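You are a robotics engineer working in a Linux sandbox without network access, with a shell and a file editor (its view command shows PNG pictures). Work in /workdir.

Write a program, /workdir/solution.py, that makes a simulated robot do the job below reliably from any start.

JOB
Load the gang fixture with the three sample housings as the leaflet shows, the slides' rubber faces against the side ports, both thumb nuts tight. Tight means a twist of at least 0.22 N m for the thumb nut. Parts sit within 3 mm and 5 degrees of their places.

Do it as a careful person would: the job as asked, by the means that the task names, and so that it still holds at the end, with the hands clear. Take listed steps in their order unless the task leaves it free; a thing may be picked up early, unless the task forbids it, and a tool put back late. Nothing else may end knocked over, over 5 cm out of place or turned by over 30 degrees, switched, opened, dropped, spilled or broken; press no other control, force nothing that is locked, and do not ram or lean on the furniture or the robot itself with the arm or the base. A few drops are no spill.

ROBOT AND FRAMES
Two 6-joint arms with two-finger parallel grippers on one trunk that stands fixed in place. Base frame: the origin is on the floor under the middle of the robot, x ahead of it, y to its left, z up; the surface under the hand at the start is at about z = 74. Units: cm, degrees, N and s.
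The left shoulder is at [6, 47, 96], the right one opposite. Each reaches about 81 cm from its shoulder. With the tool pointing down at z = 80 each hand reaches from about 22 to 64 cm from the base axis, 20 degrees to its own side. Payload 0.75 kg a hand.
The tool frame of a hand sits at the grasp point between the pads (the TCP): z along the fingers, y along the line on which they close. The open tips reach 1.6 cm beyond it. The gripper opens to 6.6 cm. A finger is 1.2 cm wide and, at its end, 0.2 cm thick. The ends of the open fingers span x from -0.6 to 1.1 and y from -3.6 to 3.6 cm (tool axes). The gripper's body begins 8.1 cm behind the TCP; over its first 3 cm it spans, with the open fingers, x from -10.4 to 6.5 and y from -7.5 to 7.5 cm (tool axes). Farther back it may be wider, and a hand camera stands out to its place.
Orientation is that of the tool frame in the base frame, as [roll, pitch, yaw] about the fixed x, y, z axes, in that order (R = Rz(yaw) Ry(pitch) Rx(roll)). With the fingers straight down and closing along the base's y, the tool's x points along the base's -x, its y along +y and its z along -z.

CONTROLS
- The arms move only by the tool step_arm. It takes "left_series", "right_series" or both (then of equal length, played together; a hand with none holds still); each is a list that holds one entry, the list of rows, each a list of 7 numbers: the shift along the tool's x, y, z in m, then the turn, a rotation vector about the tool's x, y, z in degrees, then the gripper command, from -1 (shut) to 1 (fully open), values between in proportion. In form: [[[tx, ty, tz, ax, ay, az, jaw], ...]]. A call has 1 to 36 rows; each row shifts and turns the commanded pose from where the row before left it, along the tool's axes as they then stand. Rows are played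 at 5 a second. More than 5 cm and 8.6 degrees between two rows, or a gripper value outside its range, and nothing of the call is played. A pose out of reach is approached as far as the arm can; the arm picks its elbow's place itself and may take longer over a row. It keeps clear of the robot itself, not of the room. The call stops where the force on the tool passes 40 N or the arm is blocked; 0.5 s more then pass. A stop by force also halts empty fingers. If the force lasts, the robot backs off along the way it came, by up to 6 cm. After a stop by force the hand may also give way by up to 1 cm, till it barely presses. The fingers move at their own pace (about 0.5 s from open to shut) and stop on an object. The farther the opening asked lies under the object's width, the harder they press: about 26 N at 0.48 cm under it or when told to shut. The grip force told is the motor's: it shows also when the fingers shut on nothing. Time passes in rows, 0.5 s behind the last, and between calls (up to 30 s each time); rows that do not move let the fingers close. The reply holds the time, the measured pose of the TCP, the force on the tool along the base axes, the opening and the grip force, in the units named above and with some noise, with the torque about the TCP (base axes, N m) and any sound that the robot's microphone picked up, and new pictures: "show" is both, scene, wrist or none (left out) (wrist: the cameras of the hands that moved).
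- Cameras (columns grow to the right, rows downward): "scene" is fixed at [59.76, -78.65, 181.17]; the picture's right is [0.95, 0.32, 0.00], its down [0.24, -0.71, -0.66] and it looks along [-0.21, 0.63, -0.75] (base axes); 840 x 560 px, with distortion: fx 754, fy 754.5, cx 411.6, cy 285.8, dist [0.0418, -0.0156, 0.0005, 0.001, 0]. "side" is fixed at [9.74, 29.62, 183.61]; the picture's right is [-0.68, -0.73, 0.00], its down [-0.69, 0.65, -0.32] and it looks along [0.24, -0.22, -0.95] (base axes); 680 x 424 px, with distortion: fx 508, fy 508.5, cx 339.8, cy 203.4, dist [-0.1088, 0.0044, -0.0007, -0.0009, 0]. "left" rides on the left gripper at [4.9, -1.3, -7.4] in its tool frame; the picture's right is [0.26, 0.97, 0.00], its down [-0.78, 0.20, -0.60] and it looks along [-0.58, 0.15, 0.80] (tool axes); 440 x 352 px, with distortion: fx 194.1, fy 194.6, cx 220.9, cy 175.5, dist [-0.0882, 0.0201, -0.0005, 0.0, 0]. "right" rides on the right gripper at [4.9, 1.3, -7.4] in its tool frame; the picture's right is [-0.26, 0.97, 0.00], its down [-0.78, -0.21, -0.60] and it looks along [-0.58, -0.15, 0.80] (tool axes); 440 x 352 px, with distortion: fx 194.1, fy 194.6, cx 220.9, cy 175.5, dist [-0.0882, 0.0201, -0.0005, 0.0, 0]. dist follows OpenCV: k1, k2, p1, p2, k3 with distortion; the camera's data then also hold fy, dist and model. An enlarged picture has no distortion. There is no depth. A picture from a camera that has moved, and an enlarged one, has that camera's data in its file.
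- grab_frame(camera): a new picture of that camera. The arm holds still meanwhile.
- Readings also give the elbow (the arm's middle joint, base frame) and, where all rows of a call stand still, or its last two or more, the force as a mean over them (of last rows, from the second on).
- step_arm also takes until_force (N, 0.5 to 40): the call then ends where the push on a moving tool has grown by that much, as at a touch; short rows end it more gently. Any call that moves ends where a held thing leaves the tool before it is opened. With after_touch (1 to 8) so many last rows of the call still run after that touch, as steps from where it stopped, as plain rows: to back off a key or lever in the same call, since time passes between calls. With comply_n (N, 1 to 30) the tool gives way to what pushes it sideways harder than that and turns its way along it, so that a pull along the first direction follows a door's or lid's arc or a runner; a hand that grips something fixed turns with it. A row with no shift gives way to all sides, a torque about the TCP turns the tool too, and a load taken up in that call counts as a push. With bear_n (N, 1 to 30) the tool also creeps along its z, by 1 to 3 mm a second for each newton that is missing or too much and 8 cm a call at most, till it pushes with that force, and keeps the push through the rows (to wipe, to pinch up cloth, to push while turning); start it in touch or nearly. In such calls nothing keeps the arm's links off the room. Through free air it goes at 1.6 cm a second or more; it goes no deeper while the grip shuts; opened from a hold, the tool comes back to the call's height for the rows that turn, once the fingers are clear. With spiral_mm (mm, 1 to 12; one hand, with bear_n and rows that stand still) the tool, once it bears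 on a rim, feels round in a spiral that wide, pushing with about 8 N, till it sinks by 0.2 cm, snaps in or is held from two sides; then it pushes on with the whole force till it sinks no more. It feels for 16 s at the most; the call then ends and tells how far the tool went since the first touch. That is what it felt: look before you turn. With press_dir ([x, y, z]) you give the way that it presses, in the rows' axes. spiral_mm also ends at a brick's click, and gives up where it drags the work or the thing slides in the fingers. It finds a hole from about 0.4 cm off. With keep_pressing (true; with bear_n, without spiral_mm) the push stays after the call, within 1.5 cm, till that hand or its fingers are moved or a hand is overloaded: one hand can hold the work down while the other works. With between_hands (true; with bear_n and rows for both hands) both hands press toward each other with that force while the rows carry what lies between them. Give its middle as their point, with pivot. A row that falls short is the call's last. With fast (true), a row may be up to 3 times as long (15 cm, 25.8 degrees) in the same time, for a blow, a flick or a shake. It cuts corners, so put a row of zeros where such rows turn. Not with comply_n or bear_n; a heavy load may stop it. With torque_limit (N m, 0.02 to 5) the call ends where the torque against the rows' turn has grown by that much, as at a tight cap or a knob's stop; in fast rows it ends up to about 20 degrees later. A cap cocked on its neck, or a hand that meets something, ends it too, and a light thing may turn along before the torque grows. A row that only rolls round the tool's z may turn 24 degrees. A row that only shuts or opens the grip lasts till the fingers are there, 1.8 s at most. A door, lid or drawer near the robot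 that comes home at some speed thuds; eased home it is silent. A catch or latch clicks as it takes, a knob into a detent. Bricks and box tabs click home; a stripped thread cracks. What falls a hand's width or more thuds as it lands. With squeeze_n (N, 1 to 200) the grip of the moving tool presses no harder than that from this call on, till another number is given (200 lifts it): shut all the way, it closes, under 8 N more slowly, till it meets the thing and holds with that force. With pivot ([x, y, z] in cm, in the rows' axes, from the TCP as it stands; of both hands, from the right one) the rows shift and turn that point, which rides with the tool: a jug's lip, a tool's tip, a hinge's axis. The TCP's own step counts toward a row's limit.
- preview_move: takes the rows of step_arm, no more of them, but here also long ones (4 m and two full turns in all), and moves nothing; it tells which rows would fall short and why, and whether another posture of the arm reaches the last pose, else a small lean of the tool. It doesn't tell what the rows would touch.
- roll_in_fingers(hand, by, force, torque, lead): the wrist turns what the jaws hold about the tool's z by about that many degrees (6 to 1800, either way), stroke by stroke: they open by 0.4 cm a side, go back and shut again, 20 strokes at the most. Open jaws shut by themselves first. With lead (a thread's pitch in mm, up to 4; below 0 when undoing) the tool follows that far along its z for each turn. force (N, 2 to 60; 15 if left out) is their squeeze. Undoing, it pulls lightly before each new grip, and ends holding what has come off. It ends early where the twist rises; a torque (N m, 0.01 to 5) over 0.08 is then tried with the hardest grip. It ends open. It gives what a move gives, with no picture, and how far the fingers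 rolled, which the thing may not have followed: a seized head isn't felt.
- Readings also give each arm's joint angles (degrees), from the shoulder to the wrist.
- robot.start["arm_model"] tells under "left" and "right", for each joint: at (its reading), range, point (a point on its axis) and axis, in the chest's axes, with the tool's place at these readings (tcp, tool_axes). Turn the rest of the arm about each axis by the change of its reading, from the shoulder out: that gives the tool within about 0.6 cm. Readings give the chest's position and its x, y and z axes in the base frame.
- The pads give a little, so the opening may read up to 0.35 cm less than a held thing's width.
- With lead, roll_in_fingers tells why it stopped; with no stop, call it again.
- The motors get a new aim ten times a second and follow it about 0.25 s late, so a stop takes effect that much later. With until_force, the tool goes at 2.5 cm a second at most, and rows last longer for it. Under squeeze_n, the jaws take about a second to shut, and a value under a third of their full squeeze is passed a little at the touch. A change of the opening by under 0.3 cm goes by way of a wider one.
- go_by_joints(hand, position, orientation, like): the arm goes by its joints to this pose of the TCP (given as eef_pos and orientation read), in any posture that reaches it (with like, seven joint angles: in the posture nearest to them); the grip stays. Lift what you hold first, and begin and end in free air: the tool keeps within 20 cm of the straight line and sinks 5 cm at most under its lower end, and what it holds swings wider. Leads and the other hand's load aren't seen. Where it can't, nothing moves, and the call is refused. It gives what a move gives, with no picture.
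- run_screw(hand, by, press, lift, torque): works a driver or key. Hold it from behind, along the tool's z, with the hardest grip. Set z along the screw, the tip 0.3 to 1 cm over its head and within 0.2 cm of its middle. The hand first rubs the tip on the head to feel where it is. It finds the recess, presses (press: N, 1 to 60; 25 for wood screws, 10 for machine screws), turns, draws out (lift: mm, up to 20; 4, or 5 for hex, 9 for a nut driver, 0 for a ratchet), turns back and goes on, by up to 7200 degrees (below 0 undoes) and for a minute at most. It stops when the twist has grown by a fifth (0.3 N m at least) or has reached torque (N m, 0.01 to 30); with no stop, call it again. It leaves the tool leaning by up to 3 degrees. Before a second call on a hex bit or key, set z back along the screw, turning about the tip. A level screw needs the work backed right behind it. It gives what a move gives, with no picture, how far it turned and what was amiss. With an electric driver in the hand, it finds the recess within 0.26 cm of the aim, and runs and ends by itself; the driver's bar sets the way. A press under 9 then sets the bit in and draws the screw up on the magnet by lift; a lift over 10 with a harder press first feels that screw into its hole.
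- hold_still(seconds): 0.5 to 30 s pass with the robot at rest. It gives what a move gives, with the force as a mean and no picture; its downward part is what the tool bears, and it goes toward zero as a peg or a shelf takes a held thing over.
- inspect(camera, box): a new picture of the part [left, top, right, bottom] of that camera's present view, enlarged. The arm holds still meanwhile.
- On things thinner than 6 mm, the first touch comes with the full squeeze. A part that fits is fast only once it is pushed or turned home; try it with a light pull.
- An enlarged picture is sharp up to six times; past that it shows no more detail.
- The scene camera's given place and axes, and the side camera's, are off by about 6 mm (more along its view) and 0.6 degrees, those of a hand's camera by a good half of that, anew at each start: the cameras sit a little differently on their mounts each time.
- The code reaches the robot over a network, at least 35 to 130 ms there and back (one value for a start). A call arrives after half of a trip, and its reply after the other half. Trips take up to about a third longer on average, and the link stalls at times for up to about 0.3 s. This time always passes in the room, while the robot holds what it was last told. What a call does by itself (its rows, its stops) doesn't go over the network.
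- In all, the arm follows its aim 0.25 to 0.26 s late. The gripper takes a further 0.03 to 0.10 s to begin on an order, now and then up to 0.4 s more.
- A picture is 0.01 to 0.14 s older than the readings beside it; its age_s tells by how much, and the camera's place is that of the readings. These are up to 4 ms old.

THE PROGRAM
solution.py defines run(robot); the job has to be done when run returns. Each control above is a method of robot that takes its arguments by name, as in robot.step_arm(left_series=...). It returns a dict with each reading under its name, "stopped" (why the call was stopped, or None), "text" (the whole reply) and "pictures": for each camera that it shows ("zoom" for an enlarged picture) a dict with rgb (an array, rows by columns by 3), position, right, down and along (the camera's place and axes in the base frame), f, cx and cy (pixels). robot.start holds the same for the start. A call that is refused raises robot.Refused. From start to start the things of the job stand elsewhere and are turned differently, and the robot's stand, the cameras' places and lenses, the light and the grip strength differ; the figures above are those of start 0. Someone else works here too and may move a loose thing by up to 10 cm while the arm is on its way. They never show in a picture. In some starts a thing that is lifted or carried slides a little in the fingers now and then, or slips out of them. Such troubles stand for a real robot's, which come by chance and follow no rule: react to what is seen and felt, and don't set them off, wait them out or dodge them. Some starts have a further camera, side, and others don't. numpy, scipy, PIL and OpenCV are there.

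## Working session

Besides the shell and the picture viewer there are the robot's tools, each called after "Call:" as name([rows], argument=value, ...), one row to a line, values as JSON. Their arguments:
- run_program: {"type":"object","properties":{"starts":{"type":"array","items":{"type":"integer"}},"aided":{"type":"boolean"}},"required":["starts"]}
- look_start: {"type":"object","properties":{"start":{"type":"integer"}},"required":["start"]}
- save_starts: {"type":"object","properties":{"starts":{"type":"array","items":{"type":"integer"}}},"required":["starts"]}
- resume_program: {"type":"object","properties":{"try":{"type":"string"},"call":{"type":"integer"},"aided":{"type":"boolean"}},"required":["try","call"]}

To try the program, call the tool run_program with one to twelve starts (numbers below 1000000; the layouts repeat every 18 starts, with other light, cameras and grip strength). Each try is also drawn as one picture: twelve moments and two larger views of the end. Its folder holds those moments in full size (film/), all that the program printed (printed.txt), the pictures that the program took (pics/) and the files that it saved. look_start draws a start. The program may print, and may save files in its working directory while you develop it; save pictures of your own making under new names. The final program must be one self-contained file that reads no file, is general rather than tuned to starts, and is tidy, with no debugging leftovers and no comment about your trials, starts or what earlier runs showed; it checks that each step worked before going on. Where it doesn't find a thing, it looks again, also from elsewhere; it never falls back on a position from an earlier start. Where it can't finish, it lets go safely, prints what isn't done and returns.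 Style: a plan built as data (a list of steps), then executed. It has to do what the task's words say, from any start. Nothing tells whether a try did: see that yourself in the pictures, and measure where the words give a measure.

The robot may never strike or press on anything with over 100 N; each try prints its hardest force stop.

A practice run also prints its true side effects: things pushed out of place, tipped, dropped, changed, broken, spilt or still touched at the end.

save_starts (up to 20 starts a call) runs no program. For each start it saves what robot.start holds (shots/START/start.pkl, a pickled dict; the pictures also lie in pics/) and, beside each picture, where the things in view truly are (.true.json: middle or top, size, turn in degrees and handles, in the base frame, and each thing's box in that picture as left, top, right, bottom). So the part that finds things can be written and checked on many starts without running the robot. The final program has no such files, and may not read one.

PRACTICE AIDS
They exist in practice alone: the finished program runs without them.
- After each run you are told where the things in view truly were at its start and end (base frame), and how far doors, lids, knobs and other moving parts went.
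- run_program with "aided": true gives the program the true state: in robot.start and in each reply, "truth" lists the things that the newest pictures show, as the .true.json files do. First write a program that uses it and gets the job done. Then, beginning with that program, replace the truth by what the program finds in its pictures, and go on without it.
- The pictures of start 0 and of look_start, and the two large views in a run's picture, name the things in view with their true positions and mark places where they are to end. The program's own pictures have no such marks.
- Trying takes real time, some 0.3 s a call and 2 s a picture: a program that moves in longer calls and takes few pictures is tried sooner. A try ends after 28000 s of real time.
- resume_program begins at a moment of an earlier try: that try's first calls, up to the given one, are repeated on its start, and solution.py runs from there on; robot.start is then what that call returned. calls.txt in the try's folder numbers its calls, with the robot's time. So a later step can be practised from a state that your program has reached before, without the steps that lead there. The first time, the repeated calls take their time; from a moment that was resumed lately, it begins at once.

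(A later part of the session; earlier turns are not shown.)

```bash
cd /workdir && cat src/d_find.py src/e_arm.py src/f_hand.py
```

```text
# ---------------------------------------------------------------- finding things by colour and shape

WORK_AREA = np.array([[-25.0, -52.0], [32.0, 49.0]])


def grid(area, step):
    """Points on the table, step apart."""
    x, y = np.meshgrid(*(np.arange(low, high, step) for low, high in np.transpose(area)))
    return np.stack([x.ravel(), y.ravel(), np.zeros(x.size)], 1)


def table_colour(views):
    points = grid(WORK_AREA * [0.8, 0.9], 2.0)
    seen = [sample(view.rgb, view.project(points[view.sees(points)])) for view in views if view.sees(points).any()]
    return np.log(np.percentile(np.vstack(seen), 58, axis=0) + 8).astype(np.float32)


class Evidence:
    """Where some pictures show the colour of a kind of thing that rests in a given way."""

    def __init__(self, kind, rest, views):
        self.kind, self.rest, self.views, self.images = kind, rest, views, []
        self.inside, self.beside = kind.probes(rest)
        for view in views:
            image = kind.tint(view.colours(view.hand.table_colour))
            pixels = np.stack(np.meshgrid(*(np.linspace(0, n - 1, n // 6) for n in view.size)), -1)
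            ends = view.on_level(pixels, self.inside[:, 2].mean()).reshape(-1, 3)
            hidden = view.blockers.hides(view.eye, ends).reshape(pixels.shape[:2])
            image[cv2.resize(hidden.astype(np.float32), tuple(view.size)) > 0.2] = np.nan
            self.images.append(np.pad(image, 1, constant_values=np.nan))

    def at(self, points):
        """For each picture, how well these points show the colour; NaN where it doesn't show them."""
        values = []
        for view, image in zip(self.views, self.images):
            pixels = np.clip(view.project(points) + 1.5, 0, view.size + 1).astype(int)
            values.append(image[pixels[..., 1], pixels[..., 0]])
        return np.array(values)

    def cover(self, points):
        values = self.at(points)
        counts = np.isfinite(values).sum(0)
        shares = np.nansum(values, 0) / (counts + 0.01)
        return (shares ** 2.5).sum(-1) / np.sqrt((counts > 0).sum(-1) * points.shape[-2] + 0.01)

    def rate(self, places):
        """How well the colour fills the thing at these places, less how much of it lies beside."""
        spill = np.nan_to_num(np.fmin.reduce(self.at(apply_each(places, self.beside))))
        return self.cover(apply_each(places, self.inside)) - spill.mean(-1)

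    def search(self, area, count):
        """The best few distinct poses in which the thing could rest within the area, with their ratings."""
        kind, random = self.kind, np.random.default_rng(0)
        step, widest = min(0.45 + 0.06 * kind.size, 1.5), (20 if kind is LEAFLET else 180)
        seeds = grid(area, step)
        covers = self.cover(seeds[:, None] + self.inside[:10] * UP)
        seeds = seeds[covers > max(0.1, np.sort(covers)[-500:][0])]
        turning = len(kind.symmetries) < 3 or abs(self.rest[2, 2]) < 0.9
        turn_step = (10 if kind.size > 20 else 20 if kind.size > 5 else 45) * turning
        places = pose(seeds[:, None], rot_z(np.arange(-widest, widest, turn_step) if turning else [0.0])).reshape(-1, 4, 4)
        ratings = np.concatenate([[]] + [self.rate(places[k:k + 1000]) for k in range(0, len(places), 1000)])
        found = []
        while len(found) < count and ratings.max(initial=0) > 0.1:
            first = T = places[ratings.argmax()]
            for scale in (1, 0.7, 0.4, 0.2):
                steps = np.vstack([np.zeros(4), scale * random.normal(size=(30, 4))])
                trials = T @ pose(steps[:, :3] * [0.6 * step, 0.6 * step, 0], rot_z(steps[:, 3] * turn_step / 2))
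                rated = self.rate(trials)
                T = trials[rated.argmax()]
            found.append((float(rated.max()), T @ self.rest))
            for near in (first, T):
                alike = abs(places[:, :3, 0] @ near[:3, 0]) > 0.8
                ratings[alike & (np.linalg.norm(places[:, :3, 3] - near[:3, 3], axis=1) < 2.1 * step)] = 0
        return found


def nearness(eye, points):
    return np.minimum(1, 34 / np.linalg.norm(points - eye, axis=-1)) ** 3


def recognise(kind, area, views, others):
    """The pose of the most convincing thing of a kind that the views show in the area, clear of the others."""
    best, best_score, best_rating = None, 0.0, 0.0
    shift, swing = 0.3 + 0.025 * kind.size, 3 + 3 * (kind.size < 20) + 8 * (kind.size < 5)
    for rest in kind.rests:
        evidence = Evidence(kind, rest, views)
        for rating, rough in evidence.search(area, 8 if kind.size < 40 else 14):
            if rating < best_rating - 0.1:
                break
            points = apply(rough @ inverse(rest), evidence.inside)
            near = sorted(views, key=lambda view: -(view.sees(points) * nearness(view.eye, points)).sum())[:4]
            for flip in (0, 180) if kind is HOUSING or abs(rest[2, 2]) < 0.5 else (0,):
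                start = twisted(rough, np.r_[0, 0, 0, 0, 0, flip], apply(rough, kind.shape.middle))
                fit = fit_shape(near, kind.shape, start, [shift, shift, 0.3, 0.4, 0.4, swing], tries=100)
                place = fit.T @ inverse(rest)
                rating = float(evidence.rate(place[None])[0])
                score = fit.share + 0.3 * rating
                clear = (others.gaps(apply(place, evidence.inside), 1) < 0).mean() < 0.15
                log("   candidate", kind.name, fit.T[:3, 3], round(heading(fit.T[:, 0])), rating, fit.share, fit.count, score, clear)
                if clear and fit.share > 0.55 and fit.count > 20 and score > best_score:
                    level = pose(place[:3, 3] * [1, 1, place[2, 3] > 0], rot_z(heading(place[:, 0])))
                    best, best_score, best_rating = level @ rest, score, rating
        if best is not None:
            return best


def rubber_shown(T, views):
    """From -1 (red) to 1 (black): what the views show where a slide in this pose has its rubber."""
    spot, votes = apply(T, 1.2 * circle(8) @ rot_y(90) + [-0.66, 0, 7]), [0.0]
    for view in views:
        seen = view.sees(spot) & (unit(spot - view.eye) @ T[:3, 0] > 0.25)
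        if seen.any():
            colours = view.colours(view.hand.table_colour)
            votes += list(sample(NUT.tint(colours) - SLIDE.tint(colours), view.project(spot[seen])).ravel())
    return float(np.mean(votes))


# ---------------------------------------------------------------- the arms

class Trouble(Exception):
    """A step did not go as it should."""


class Linkage:
    """An arm's kinematics. The joints are: swing, shoulder, elbow, forearm roll, wrist pitch, tool roll.

    `stand` is the pose of the robot's base frame. The readings are off from the truth; `errors` holds the
    present estimate of that: six joint offsets, a twist of the arm's base and a twist of its tool.
    """

    UPPER, FORE, HAND, CRANK = 30.594, 30.0, 19.97, 11.31
    LOW = np.array([-120, -1, 22, -150, 16, -170])
    HIGH = np.array([120, 67, 150, 150, 122, 170])
    DOUBT = np.r_[[2.5] * 6, 4, 4, 0.6, 0.3, 0.3, 3, [0.12] * 3, [0.4] * 3]

    def __init__(self, side):
        self.side, self.sign = side, (-1 if side == "left" else 1)
        self.shoulder = np.array([6.0, -47.0 * self.sign, 96.0])
        self.stand = pose([-50, -8, -74])
        self.errors, self.doubt = np.zeros(18), np.diag(self.DOUBT ** 2)

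    def read_pose(self, q):
        """The tool pose that the robot reads at these joint readings."""
        q = np.moveaxis(q, -1, 0)
        swing = rot_z(q[0])
        upper, fore = swing @ rot_y(q[1] + self.CRANK), swing @ rot_y(q[1] + q[2])
        R = fore @ rot_z(q[3]) @ rot_y(q[4]) @ rot_z(q[5])
        return pose(self.shoulder + (self.UPPER * upper + self.FORE * fore + self.HAND * R)[..., 2], R)

    def solve(self, T):
        wrist = T[..., :3, 3] - self.HAND * T[..., :3, 2] - self.shoulder
        span = np.linalg.norm(wrist, axis=-1)
        bend = np.arccos(np.clip((span ** 2 - self.UPPER ** 2 - self.FORE ** 2) / (2 * self.UPPER * self.FORE), -1, 1))
        lean = np.arccos(wrist[..., 2] / span) - np.arctan2(np.sin(bend), self.UPPER / self.FORE + np.cos(bend))
        swing, lean, bend = np.degrees([np.arctan2(wrist[..., 1], wrist[..., 0]), lean, bend])
        M = rot_y(-lean - bend) @ rot_z(-swing) @ T[..., :3, :3]
        hand = np.degrees([np.arctan2(M[..., 1, 2], M[..., 0, 2]), np.arccos(np.clip(M[..., 2, 2], -1, 1)),
                           np.arctan2(M[..., 2, 1], -M[..., 2, 0])])
        return np.stack([swing, lean - self.CRANK, bend + self.CRANK, *hand], -1)

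    def ends(self, errors):
        return self.stand @ twisted(pose(), errors[6:12], self.shoulder), twisted(pose(), errors[12:], np.zeros(3))

    def base(self):
        return shifted(self.stand, self.errors[6:9])

    def true_pose(self, q, errors=None):
        errors = self.errors if errors is None else errors
        base, tool = self.ends(errors)
        return base @ self.read_pose(q + errors[:6]) @ tool

    def joints(self, T):
        """The joint readings at which the tool truly has these poses, and how many degrees the limits leave."""
        base, tool = self.ends(self.errors)
        q = self.solve(inverse(base) @ T @ inverse(tool)) - self.errors[:6]
        return q, np.minimum(q - self.LOW, self.HIGH - q).min(-1)

    def slopes(self, q, centre):
        """How each of the errors twists the tool about the centre."""
        D = np.array([self.true_pose(q, self.errors + 0.01 * e) for e in np.eye(18)]) @ inverse(self.true_pose(q))
        twists = np.concatenate([(D @ np.r_[centre, 1])[..., :3] - centre, np.degrees(D[..., [2, 0, 1], [1, 2, 0]])], -1)
        return np.moveaxis(twists, 0, -1) / 0.01


class Arm(Linkage):
    """Moves one arm. Friction gives most joints a dead band, which the aim has to cross before they follow."""

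    OPEN = 6.6
    COARSE = np.array([0.16, 0.3, 0.45, 0, 0, 0.35])

    def __init__(self, robot, side):
        super().__init__(side)
        self.robot, self.opening = robot, self.OPEN
        self.sag, self.slack = np.array([0, -0.6, -0.3, 0, 0, 0]), np.zeros(6)
        self.take(robot.start)
        self.lose_step()

    def take(self, reply):
        """Joint readings, sharpened by the finer reading of the tool's place."""
        angles = np.delete(reply[self.side + "_joint angles"], 2) * [self.sign, 1, 1, self.sign, 1, self.sign]
        places = self.read_pose(angles + np.vstack([np.zeros(6), 0.01 * np.eye(6)]))[:, :3, 3]
        J = (places[1:] - places[0]).T / 0.01
        self.q = angles + J.T @ np.linalg.solve(J @ J.T + 0.02 * np.eye(3), reply[self.side + "_eef_pos"] - places[0])
        self.reply, self.width, self.upthrust = reply, reply[self.side + "_width"], reply[self.side + "_contact_force"][2]

    @property
    def tool(self):
        return self.true_pose(self.q)

    def bands(self, q):
        reach = norm((self.read_pose(q)[:3, 3] - self.shoulder)[:2])
        return np.array([0.26, 0.0135 * reach, 0.36, 0.03, 0.03, 0.2])

    def play(self, aims, **options):
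        """Send the aim through these joint readings, one row each."""
        poses, jaw = self.read_pose(np.array(aims)), float(np.clip(self.opening / 3.3 - 1, -1, 1))
        for first in range(0, len(poses), 36):
            rows = []
            for T in poses[first:first + 36]:
                step, self.command = inverse(self.command) @ T, T
                rows.append([*np.r_[step[:3, 3] / 100, turn_of(step[:3, :3])].round(8).tolist(), jaw])
            self.take(self.robot.step_arm(**{self.side + "_series": [rows]}, **options))
            if self.reply["stopped"]:
                self.lose_step()
                raise Trouble(f"the {self.side} arm was stopped: {self.reply['stopped']}")
        self.aim = aims[-1]

    def lose_step(self):
        """Note that the robot has changed its aim by itself, to about where the arm is."""
        self.aim, self.slack = self.q + self.sag, np.zeros(6)
        self.command, self.in_step = self.read_pose(self.aim), False

    def synchronise(self):
        """Set the robot's own aim to a known pose; in free air only."""
        self.aim, self.slack = np.clip(self.q + self.sag, self.LOW, self.HIGH), np.zeros(6)
        self.command = self.read_pose(self.aim)
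        angles = Rotation.from_matrix(self.command[:3, :3]).as_euler("xyz", degrees=True)
        self.take(self.robot.go_by_joints(hand=self.side, position=self.command[:3, 3].tolist(), orientation=angles.tolist(),
                                          like=list(self.reply[self.side + "_joint angles"])))
        self.in_step = True

    def paced(self, way, pace):
        """Joint readings along the way, at most pace cm apart, with a gentle start and end."""
        way = np.asarray(way)
        dense = np.vstack([np.linspace(a, b, 12, endpoint=False) for a, b in zip(way, way[1:])] + [way[-1]])
        poses = self.read_pose(dense)
        turns = np.linalg.norm(np.diff(poses[:, :3, :3], axis=0), axis=(1, 2)) * np.degrees(0.5 ** 0.5)
        rows = np.maximum(np.linalg.norm(np.diff(poses[:, :3, 3], axis=0), axis=1) / pace, turns / min(6.5, 4 * pace))
        rows = np.r_[0, np.cumsum(rows + 1e-9)]
        count = int(rows[-1] + 1) + 2 * (rows[-1] > 0.8)
        speeds = np.minimum(np.minimum(np.arange(count) + 1, count - np.arange(count)) / 2, 1)
        return np.stack([np.interp(np.cumsum(speeds) / speeds.sum() * rows[-1], rows, joint) for joint in dense.T], 1)

    def follow(self, way, pace=3.0, free=True, **options):
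        """Move the joints themselves, not only their aim, through these readings."""
        way = np.array([self.q, *way])
        moving = np.ptp(way, axis=0) > 0
        aims, last = [], self.q
        for q in self.paced(way, pace):
            self.slack, last = np.clip(self.slack + (q - last) / 0.15, -1, 1), q
            aims.append(np.where(moving, q + self.sag + self.slack * self.bands(q), self.aim))
        self.play(aims, **options)
        if free:
            self.sag = self.sag + 0.65 * moving * np.clip(way[-1] - self.q, -0.8, 0.8)

    def in_reach(self, T, tip):
        """The pose T, leaned about the tip by the little that may be needed to reach it."""
        point = apply(T, tip)
        axis = unit(np.cross(T[:3, 2], point - apply(self.base(), self.shoulder)))
        leans = np.arange(0, 4, 0.2)
        poses = np.array([twisted(T, np.r_[0, 0, 0, lean * axis], point) for lean in leans])
        return poses[(np.minimum(self.joints(poses)[1], 0.5) - 0.5 * leans).argmax()]

    def glide(self, T, tip, pace=1.0, **options):
        """Take a point of the tool straight to where it lies in pose T.

        Sticky joints that have little to do are left as they are, and the wrist makes up for them.
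        """
        start = self.tool
        twist = twist_between(start, self.in_reach(T, tip), apply(start, tip))
        shares = np.linspace(0, 1, 2 + int(norm(twist[:3])))[1:]
        poses = np.array([twisted(start, share * twist, apply(start, tip)) for share in shares])
        way, spare = self.joints(poses)
        if spare[-1] < -3:
            raise Trouble(f"the {self.side} arm does not reach that far")
        still = abs(way - self.q).max(0) < self.COARSE
        way[:, still] = self.q[still]
        for q, goal in zip(way, poses):
            places = (self.true_pose(q + np.vstack([np.zeros(6), 0.1 * np.eye(6)[3:5]])) @ np.r_[tip, 1])[:, :2]
            J = (places[1:] - places[0]).T / 0.1
            q[3:5] += J.T @ np.linalg.solve(J @ J.T + 0.002 * np.eye(2), apply(goal, tip)[:2] - places[0])
        self.follow(way, pace, **options)

    def miss(self, T, tip):
        return apply(T, tip) - apply(self.tool, tip)

    def sink(self, T, tip):
        """Glide down to a pose, and go on where the joints stop short of it."""
        for _ in range(3):
            self.glide(T, tip, 0.7)
            short = -self.miss(T, tip)[2]
            if short < 0.17:
                break
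            log("      short", short, self.upthrust)
            if short > 0.6 and self.upthrust > 12:
                self.relax()
                raise Trouble(f"the {self.side} hand has met something")

    def relax(self):
        """Take back the aim, so that the hand no longer presses on anything."""
        self.slack = np.zeros(6)
        self.play([(self.aim + self.q + self.sag) / 2, self.q + self.sag])

    def roll(self, angle, rows, **options):
        """Turn the last joint alone to this reading."""
        self.play(np.linspace(self.aim, np.r_[self.aim[:5], angle], rows + 1)[1:], **options)

    def set_opening(self, width):
        self.opening = width
        self.play([self.aim])


class Hand(Arm):
    """An arm with its gripper and its camera, which calibrates itself on sightings of the fixture."""

    def __init__(self, robot, side):
        super().__init__(robot, side)
        self.lens = View(robot.grab_frame(camera=side)["pictures"][side])
        self.mount = self.nominal = inverse(self.read_pose(self.q)) @ self.lens.T
        self.sightings, self.table_colour, self.load = [], None, None
        self.rest = np.array([-15.0, 2, 90, 0, 88, -15])

    def fingers(self, width):
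        return gripper(self.sign, round(width, 1)).fingers

    def holds(self):
        return self.load is not None and self.width > self.load.grip.width - 0.6

    def outline(self):
        """Points on the gripper and its load, in the tool frame."""
        shape = gripper(self.sign, round(max(self.width, self.opening), 1))
        load = [apply(self.load.held, self.load.kind.surface)] if self.load else []
        return np.vstack([shape.tips[::3], shape.body, *load])

    def would_see(self, tools, points):
        """Which points the camera shows, past the open fingers, at each of these tool poses."""
        self.lens.T, self.lens.blockers = self.mount, self.fingers(self.OPEN)
        local = apply_each(inverse(tools), points)
        return self.lens.sees(local.reshape(-1, 3), 12).reshape(local.shape[:-1])

    def snap(self, points=None):
        """A new picture, enlarged around the points if any are given."""
        if points is None:
            view = View(self.robot.grab_frame(camera=self.side)["pictures"][self.side])
        else:
            self.lens.T, size = self.tool @ self.mount, self.lens.size
            pixels = np.clip(self.lens.project(points), 0, size)
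            half = size / 2 * np.clip(1.1 * (np.ptp(pixels, axis=0) / size).max(), 1 / 6, 1)
            middle = np.clip((pixels.min(0) + pixels.max(0)) / 2, half, size - half)
            box = np.r_[middle - half, middle + half].round().astype(int).tolist()
            view = View(self.robot.inspect(camera=self.side, box=box)["pictures"]["zoom"])
        self.q = self.solve(view.T @ inverse(self.nominal))
        view.hand, view.q, view.width = self, self.q, self.width
        return view

    def learn_mount(self, views):
        """Find the camera's true place on the gripper from where the pictures show the open fingers."""
        for view in views:
            view.T, view.blockers = self.nominal, Bulk()
        fit = fit_shape(views, finger_shape(), pose(), [0.2, 0.15, 0.35, 0.15, 0.15, 0.15], self.nominal[:3, 3])
        self.mount = inverse(fit.T) @ self.nominal

    def wobble(self, q, centre):
        """Covariance, as a twist about the centre, of the play in the arm that no calibration explains."""
        J = self.slopes(q, centre)
        return J * np.r_[0.03, 0.06, 0.06, 0.1, 0.1, 0.1, [0.0] * 6, [0.015] * 3, [0.04] * 3] ** 2 @ J.T

    def spread(self, q, centre):
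        """Covariance of where the camera shows a thing that stands at the centre."""
        J = self.slopes(q, centre)
        return J @ self.doubt @ J.T + self.wobble(q, centre)

    def sight(self, view, fit):
        """Learn from a fit of the fixture in one picture."""
        noise = np.linalg.inv(fit.information + 1e-3 * np.eye(6)) + self.wobble(view.q, fit.centre)
        self.sightings.append((view.q, inverse(fit.T) @ view.T, fit.centre, np.linalg.inv(noise)))
        self.calibrate()

    def calibrate(self):
        slopes = [self.slopes(q, centre) for q, _, centre, _ in self.sightings]
        for rounds in range(5):
            information = np.diag(self.DOUBT ** -2)
            pull = -information @ self.errors
            for J, (q, camera, centre, weight) in zip(slopes, self.sightings):
                miss = twist_between(self.true_pose(q) @ self.mount, camera, centre)
                weight = weight / (1 + (rounds > 1) * (miss @ weight @ miss) / 20)
                information, pull = information + J.T @ weight @ J, pull + J.T @ weight @ miss
            self.doubt = np.linalg.inv(information)
            self.errors = self.errors + self.doubt @ pull
```

```bash
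cd /workdir && cat src/g_plan.py src/h_bench.py src/i_moves.py
```

```text
# ---------------------------------------------------------------- planning

class Terrain:
    """Height maps of all that stands in the way, widened by about 0.1, 0.7 and 1.9 cm."""

    CELL, LOW, SIZE = 0.2, np.array([-60.0, -66.0]), np.array([520, 690])

    def __init__(self, bulk):
        heights = np.zeros(self.SIZE, np.float32)
        for planes, middle, radius in zip(bulk.planes, bulk.middles, bulk.radii):
            (i, j), (k, m) = self.cells(middle - radius - 0.3), self.cells(middle + radius + 0.3) + 1
            x, y = (self.LOW[axis] + self.CELL * np.arange(*span) for axis, span in enumerate(((i, k), (j, m))))
            top, bottom = np.full((k - i, m - j), np.inf), np.full((k - i, m - j), -np.inf)
            for a, b, c, d in np.unique(planes, axis=0):
                level = (0.1 * np.hypot(a, b) - a * x[:, None] - b * y - d) / (c + 1e-9)
                top, bottom = (np.minimum(top, level), bottom) if c + 1e-9 > 0 else (top, np.maximum(bottom, level))
            heights[i:k, j:m] = np.maximum(heights[i:k, j:m], np.where(top > bottom, top, 0))
        disc = (np.hypot(*np.mgrid[-3:4, -3:4]) < 3.3).astype(np.uint8)
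        self.maps = [heights, cv2.dilate(heights, disc), cv2.dilate(heights, disc, iterations=3)]

    def cells(self, points):
        return np.clip((points[..., :2] - self.LOW) / self.CELL + 0.5, 0, self.SIZE - 1).astype(int)

    def gaps(self, poses, points, *widenings):
        """For each widening, how high the points are above the terrain at each pose."""
        points = apply_each(poses, points)
        cells = self.cells(points) @ [self.SIZE[1], 1]
        return [(points[..., 2] - self.maps[k].ravel()[cells]).min(-1) for k in widenings]

    def crowding(self, tools, shape):
        """A cost for how near the gripper comes to things at these poses; infinite where it touches."""
        costs = np.full(len(tools), np.inf)
        free = self.gaps(tools, shape.corners, 0)[0] > -0.02
        tips, near_tips = self.gaps(tools[free], shape.tips, 0, 1)
        body, near_body = self.gaps(tools[free], shape.body, 1, 2)
        costs[free] = np.where((tips > -0.02) & (body > 0.45), 0.5 * (near_tips < -0.02) + np.clip(1.5 - near_body, 0, 1.5), np.inf)
        return costs


def grip_costs(hand, kind, grips, poses, rises, terrain):
    """How hard it is to have a thing in the hand at these poses, by pose, symmetry and grip."""
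    tools = np.array(poses)[:, None, None] @ kind.symmetries[:, None] @ np.array([grip.T for grip in grips])
    costs, widths = np.full(tools.shape[:3], np.inf), np.array([round(grip.width + PLAY, 1) for grip in grips])
    upright = tools[..., 2, 2] < -0.45
    costs[upright] = reach_costs(hand, tools[upright], np.array(rises)[np.nonzero(upright)[0], None])
    for width in set(widths):
        chosen = np.isfinite(costs) & (widths == width)
        costs[chosen] += terrain.crowding(tools[chosen], gripper(hand.sign, width))
    return costs + [grip.cost / 2 for grip in grips]


def reach_costs(hand, tools, rise):
    """How hard it is for the arm to come straight down to these tool poses."""
    q, spare = hand.joints(tools)
    spare = np.minimum(spare, hand.joints(shifted(tools, rise * UP))[1])
    tilt = np.degrees(np.arccos(np.clip(-tools[..., 2, 2], -1, 1)))
    costs = (tilt / 30) ** 2 + 2.5 * np.exp(-np.maximum(spare, 0) / 7) + (q[..., 3] / 70) ** 2 + (q[..., 5] / 150) ** 2
    return np.where(spare > 0, costs, np.inf)


def free_places(kind, rest, terrain, count):
    """Some poses in which a thing could be set down on the table for a while."""
    yaws = np.arange(0, 360 / len(kind.symmetries) if rest[2, 2] ** 2 > 0.9 else 360, 15)
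    spots = grid([[-22, -40], [12, 41]], 1.5)
    poses = pose(spots[:, None], rot_z(yaws)).reshape(-1, 4, 4) @ rest
    outline = thinned(apply(inverse(rest), apply(rest, kind.surface) * [1, 1, 0]), 1.5)
    order = np.random.default_rng(0).exponential(size=len(poses)) * (1 + (poses[:, 1, 3] / 15) ** 2)
    poses = poses[np.argsort(order)[:8 * count]]
    free = (terrain.gaps(poses, outline, 2)[0] > -0.05) & (apply_each(poses, outline)[..., 0].min(1) > -23.5)
    return poses[free][:count]


def find_route(hand, goal, terrain):
    """A way in joint space to the goal that arches over all that stands between."""
    start, points = hand.q, hand.outline()
    share = np.linspace(0, 1, 13 + int(abs(goal - start).max() / 1.5))[:, None]
    line, arch = start + (goal - start) * share ** 2 * (3 - 2 * share), 4 * share * (1 - share)
    lifts = np.outer([2, 5, 9, 14, 20, 28, 38], [0, -1, 0, 0, 1, 0])
    detours = np.random.default_rng(0).normal([0, -25, 20, 0, 5, 0], [20, 15, 20, 15, 20, 30], (60, 6))
    for bends in (lifts, detours):
        ways = np.clip(line + arch * bends[:, None], np.minimum(hand.LOW, line), np.maximum(hand.HIGH, line))
        tight, wide = terrain.gaps(hand.true_pose(ways), points, 0, 2)
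        free = (tight >= np.minimum(0.5, tight[:, [0, -1]].min(1, keepdims=True) - 0.05)).all(1)
        costs = (np.clip(2.5 - wide, 0, 2.5) * arch[:, 0]).mean(1) * 150 + np.linalg.norm(bends, axis=1)
        if free.any():
            return ways[np.where(free, costs, np.inf).argmin()][1:]
    raise Trouble(f"no free way for the {hand.side} arm")


# ---------------------------------------------------------------- the bench as the robot knows it

WALLS = Bulk([box_corners((-60, 45), (61, 70), (0, 90)), box_corners((-60, -12.5), (53, 70), (0, 90))])
UNSURVEYED = Bulk([box_corners((-26, 45), (-66, 60), (0, 15)),
                   np.vstack([box_corners((9, 45), (-45, 45), (0,)), box_corners((24, 45), (-45, 45), (27,))])])
ROBOT_PLATE = Bulk([box_corners((-20, 17.8), (-65, 65), (77, 83.6))])


INVENTORY = {HOUSING: 3, SLIDE: 3, BAR: 1, LEAFLET: 1, SLEEVE: 3, NIPPLE: 3, NUT: 2, NIPPLE_HOLDER: 1}


class Thing:
    def __init__(self, kind, T):
        self.kind, self.T, self.missing = kind, T, False
        self.held = self.grip = self.seat = self.wrench = None

    def lost(self, why):
        """Note that the thing's place is no longer known; gives the trouble to raise."""
        if self.seat and self.seat.thing is self:
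            self.seat.thing = None
        self.held, self.seat, self.missing = None, None, True
        return Trouble(f"a {self.kind.name} {why}")

    @property
    def middle(self):
        return apply(self.T, self.kind.shape.middle)

    @property
    def corners(self):
        return apply(self.T, self.kind.shape.corners)


class Bench:
    """Keeps track of the things, and moves the hands among them to look."""

    def __init__(self, robot):
        self.hands = [Hand(robot, side) for side in ("left", "right")]
        self.things, self.views, self.surveyed = [Thing(FIXTURE, pose())], [], False
        self.random = np.random.default_rng(1)

    def all(self, kind):
        return [thing for thing in self.things if thing.kind is kind]

    def bulk(self, without=()):
        return sum((thing.kind.shape.bulk.at(thing.T) for thing in self.things
                    if thing not in without and not thing.missing), Bulk())

    def room(self):
        return WALLS + ROBOT_PLATE.at(self.hands[0].base())

    def terrain(self, without=(), unknown=True):
        bulk = self.bulk(without) + self.room()
        return Terrain(bulk + UNSURVEYED if unknown and not self.surveyed else bulk)

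    def expose(self, views, without=()):
        """Give the views their cameras' true places, and all that may hide something in them."""
        others = self.bulk(without)
        for view in views:
            tool = view.hand.true_pose(view.q)
            view.T, view.blockers = tool @ view.hand.mount, view.hand.fingers(view.width).at(tool) + others
        return views

    def travel(self, hand, goal):
        """Take a hand through free air to these joint readings, after the other hand has made room."""
        for other in self.hands:
            if other is not hand and abs(other.q - other.rest).max() > 8:
                self.travel_alone(other, other.rest)
        self.travel_alone(hand, goal)

    def travel_alone(self, hand, goal):
        if not hand.in_step:
            hand.synchronise()
        hand.follow(find_route(hand, goal, self.terrain([hand.load])), 3.6)

    def viewpoints(self, hand, lowest):
        """Some random joint readings, with their tool poses, at which the hand looks down from free air."""
        q = self.random.uniform([-75, 2, 30, -55, 22, -130], [75, 55, 120, 55, 112, 130], (20000, 6))
        tools = hand.true_pose(q)
        cameras = tools @ hand.mount
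        keep = (abs(tools[:, 2, 3] - lowest - 5) < 5) & (tools[:, 2, 2] < -0.6) & (cameras[:, 2, 2] < -0.55)
        keep &= (abs(tools[:, 1, 3]) < 45) & (tools[:, 0, 3] > -32)
        keep[keep] = self.terrain().gaps(tools[keep], gripper(hand.sign, hand.OPEN).body, 2)[0] > 3
        return q[keep], tools[keep]

    def calibrate(self, hand):
        """Look at the fixture from several sides till the arm's true kinematics are known."""
        if hand is not self.hands[0]:
            hand.stand = self.hands[0].base()
        views, failures, centre = [], 0, 3 * UP
        for _ in range(24):
            q, tools = self.viewpoints(hand, 28 if len(hand.sightings) < 2 else 20)
            shown = hand.would_see(tools, FIXTURE.probes(pose())[0] * (1.0 if hand.sightings else 1.6)).mean(1)
            J = hand.slopes(q, centre) / np.repeat([0.06, 0.15], 3)[:, None]
            gains = np.linalg.slogdet(np.eye(6) + J @ hand.doubt @ np.swapaxes(J, 1, 2))[1] * bool(hand.sightings)
            gains += 8 * shown - 0.1 * np.linalg.norm(tools[:, :3, 3] - centre, axis=1) - abs(q - hand.q).max(1) / 120
            self.travel(hand, q[gains.argmax()])
            views.append(hand.snap())
            if len(views) == 1:
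                hand.learn_mount(views)
            hand.table_colour = table_colour(self.expose(views, self.things))
            if hand.sightings:
                fit = fit_shape(views[-1:], FIXTURE.shape, pose(), hand.spread(hand.q, centre), centre, tries=150)
            else:
                fit = self.first_sighting(views[-1], centre)
            log(hand.side, "calibration view", hand.q, fit.share, fit.count)
            if fit.share > 0.55 and fit.count > 150:
                hand.sight(views[-1], fit)
                failures = 0
            elif (failures := failures + 1) % 3 == 0:
                hand.sightings = []
                hand.calibrate()
            if len(hand.sightings) == 7:
                hand.learn_mount(views)
                hand.calibrate()
                self.views += views
                return
        raise Trouble(f"the {hand.side} camera does not find the fixture")

    def first_sighting(self, view, centre):
        """Search a whole picture for the fixture: roughly by its dark nests, then by its edges."""
        places = grid([[-20, -25], [20, 25]], 1.0)
        place = places[Evidence(NEST_BLOCK, pose(), [view]).rate(pose(places)).argmax()]
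        ray, spread = unit(place + centre - view.eye), np.diag([1, 1, 1, 2, 2, 3.0]) ** 2
        spread[:3, :3] += 4 * np.outer(ray, ray)
        fits = [fit_shape([view], FIXTURE.shape, pose(start), spread, start + centre, tries=200)
                for start in place + grid([[-6, -7.5], [7, 8]], 3.0)]
        return max(fits, key=lambda fit: fit.share * (fit.count > 150))

    def scan(self, hand, area, count, earlier=()):
        """Take pictures of an area of the table, each of what the ones before have shown least."""
        points = grid(area, max(1.5, np.ptp(area, axis=0).max() / 18))
        points = (points + UP)[self.terrain(unknown=False).gaps(pose(points), UP[None], 0)[0] > -0.5]
        views, tried = list(earlier), np.zeros(len(points))
        for _ in range(count):
            seen = sum(view.sees(points) * nearness(view.eye, points) for view in self.expose(views))
            q, tools = (part[:600] for part in self.viewpoints(hand, 19))
            shown = hand.would_see(tools, points) * nearness((tools @ hand.mount)[:, None, :3, 3], points)
            best = (shown @ np.exp(-seen - tried) * (1 - abs(q - hand.q).max(1) / 600)).argmax()
            self.travel(hand, q[best])
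            views.append(hand.snap())
            tried += shown[best] / 2
        return views[len(earlier):]

    def survey(self):
        """Look over the table, again and from elsewhere if need be, till all things on it are known."""
        for _ in range(3):
            for hand in self.hands:
                half = np.array([[-24.0, -10], [24, 50]]) * [1, -hand.sign]
                self.views += self.scan(hand, np.sort(half, axis=0), 5, self.views)
            for kind, count in INVENTORY.items():
                area = [[10, -20], [32, 20]] if kind is LEAFLET else WORK_AREA
                while len(self.all(kind)) < count:
                    T = recognise(kind, area, self.expose(self.views), self.bulk())
                    if T is None:
                        break
                    self.things.append(Thing(kind, T))
            missing = [kind for kind, count in INVENTORY.items() if len(self.all(kind)) < count]
            if not missing:
                break
        if any(kind.grips for kind in missing):
            raise Trouble("not all found: " + ", ".join(kind.name for kind in missing))
        for slide in self.all(SLIDE):
            self.find_rubber(slide, self.views)
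        slides = np.array([slide.T for slide in self.all(SLIDE)])
        self.things.append(Thing(SLIDE_HOLDER, pose(slides[:, :3, 3].mean(0) * [1, 1, 0], slides[0, :3, :3])))
        self.surveyed = True

    def search(self, thing):
        """Look for a missing thing in ever wider areas around its last known place."""
        views, last = [], thing.middle
        hands = sorted(self.hands, key=lambda hand: norm(apply(hand.base(), hand.shoulder) - last))
        for radius, counts in ((13, (2, 0)), (15, (1, 3)), (28, (4, 3)), (99, (5, 5))):
            area = np.clip([last[:2] - radius, last[:2] + radius], *WORK_AREA)
            for hand, count in zip(hands, counts):
                views += self.scan(hand, area, count, views)
            T = recognise(thing.kind, area, self.expose(views), self.bulk())
            if T is not None:
                thing.T, thing.missing = T, False
                if thing.kind is SLIDE:
                    self.find_rubber(thing, views)
                return
        raise Trouble(f"a {thing.kind.name} is not to be found")

    def find_rubber(self, slide, views):
        self.expose(views, [slide])
        slide.T = max((slide.T, slide.T @ pose(R=rot_z(180))), key=lambda T: rubber_shown(T, views))


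# ---------------------------------------------------------------- seats, and the way of a thing to its seat

class Seat:
    """A place for a thing, on the fixture or on the thing in another seat.

    entry is where the thing lies, relative to that place, when it begins to enter;
    marks are the points of the thing that have to be in line then.
    """

    def __init__(self, name, kind, offset, entry, under=None, marks=((0, 0, 0),)):
        self.name, self.kind, self.offset, self.entry, self.under = name, kind, pose(offset), np.array(entry), under
        self.marks, self.entered, self.thing = np.array(marks, float), min(0.77, entry[2] - 0.05), None

    @property
    def T(self):
        if self.under is None:
            return self.offset
        return (self.under.thing or self.under).T @ self.offset


def fixture_seats():
    seats = []
    for name, y in zip(("left", "middle", "right"), NESTS):
        nest = Seat(f"{name} housing", HOUSING, (-1.5, y, FLOOR), 1.75 * UP, marks=(-4 * X, 6 * X))
        port = Seat(f"{name} sleeve", SLEEVE, PORT - 0.84 * UP, 0.84 * UP, nest)
        seats += [nest, Seat(f"{name} slide", SLIDE, (6.65, y, FLOOR), (0.1, 0, 8.86)), port,
                  Seat(f"{name} nipple", NIPPLE, 0.64 * UP, 1.21 * UP, port)]
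    seats.append(Seat("bar", BAR, (PORT_X, 0, PLATE + 11.03), 2.25 * UP, marks=np.outer(STUDS, Y)))
    seats += [Seat(f"{name} nut", NUT, (PORT_X, y, STUD_TOP - 0.2), 0.2 * UP) for name, y in zip(("left", "right"), STUDS)]
    return {seat.name: seat for seat in seats}


class Stop:
    """Where a thing may be let go of, a seat or a place on the table, and what its further way would cost."""

    def __init__(self, T, seat=None, onward=0.0):
        self.T, self.seat, self.onward = T, seat, onward
        self.rise = 0.7 + (seat.entry[2] if seat else 2.5 * (T[2, 3] > 0.3))


def stop_costs(hand, kind, grips, stops, terrain):
    """The cost of each grip at each stop, with the thing turned in the best of its equal ways."""
    costs = grip_costs(hand, kind, grips, [stop.T for stop in stops], [stop.rise for stop in stops], terrain).min(1)
    return np.where(np.outer([bool(stop.seat) for stop in stops], [grip.loose for grip in grips]), np.inf, costs)


def table_stops(kind, things, terrain):
    """Free places for such things to stand upright, or, if one of them does not, also to lie on their side."""
    rests = kind.rests[:1 + any(thing.T[2, 2] < 0.9 for thing in things)]
    return [Stop(T) for rest in rests for T in free_places(kind, rest, terrain, 900 // max(len(kind.symmetries), 2))]


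def rate_stops(hands, kind, goals, relays, terrain):
    """Work out what it costs to get from each relay stop, by further ones if need be, to one of the goals."""
    stops = goals + relays
    costs = np.hstack([stop_costs(hand, kind, kind.grips, stops, terrain) for hand in hands])
    tolls = np.array([6 + 2 * (kind is SLIDE and not stop.seat) for stop in relays])
    onward = np.r_[np.zeros(len(goals)), tolls * np.inf]
    for _ in range(3):
        onward[len(goals):] = tolls + (costs + (costs + onward[:, None]).min(0)).min(1)[len(goals):]
    for stop, cost in zip(stops, onward):
        stop.onward = cost
    return [stop for stop in stops if np.isfinite(stop.onward)]


class Carry:
    """The easiest way for a hand to bring a thing to one of these stops."""

    def __init__(self, hand, thing, stops, terrain):
        self.hand, self.thing, self.cost, kind = hand, thing, np.inf, thing.kind
        if thing.held is None:
            grips = kind.grips
            first = grip_costs(hand, kind, grips, [thing.T], [Stop(thing.T, thing.seat).rise], terrain)[0]
        else:
            grips, first = [thing.grip], np.array([[0 if hand.load is thing else np.inf]])
        usable = np.nonzero(np.isfinite(first.min(0)))[0]
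        if len(usable) and stops:
            costs = stop_costs(hand, kind, [grips[g] for g in usable], stops, terrain)
            costs += first.min(0)[usable] + [[stop.onward] for stop in stops]
            stop, g = np.unravel_index(costs.argmin(), costs.shape)
            self.cost, self.stop, self.grip = costs.min(), stops[stop], grips[usable[g]]
            self.pick = thing.T @ kind.symmetries[first[:, usable[g]].argmin()] @ self.grip.T
            last = grip_costs(hand, kind, [self.grip], [self.stop.T], [self.stop.rise], terrain)
            self.target = self.stop.T @ kind.symmetries[last.argmin()]


def easiest(carries):
    return min(carries, key=lambda carry: carry.cost)
```

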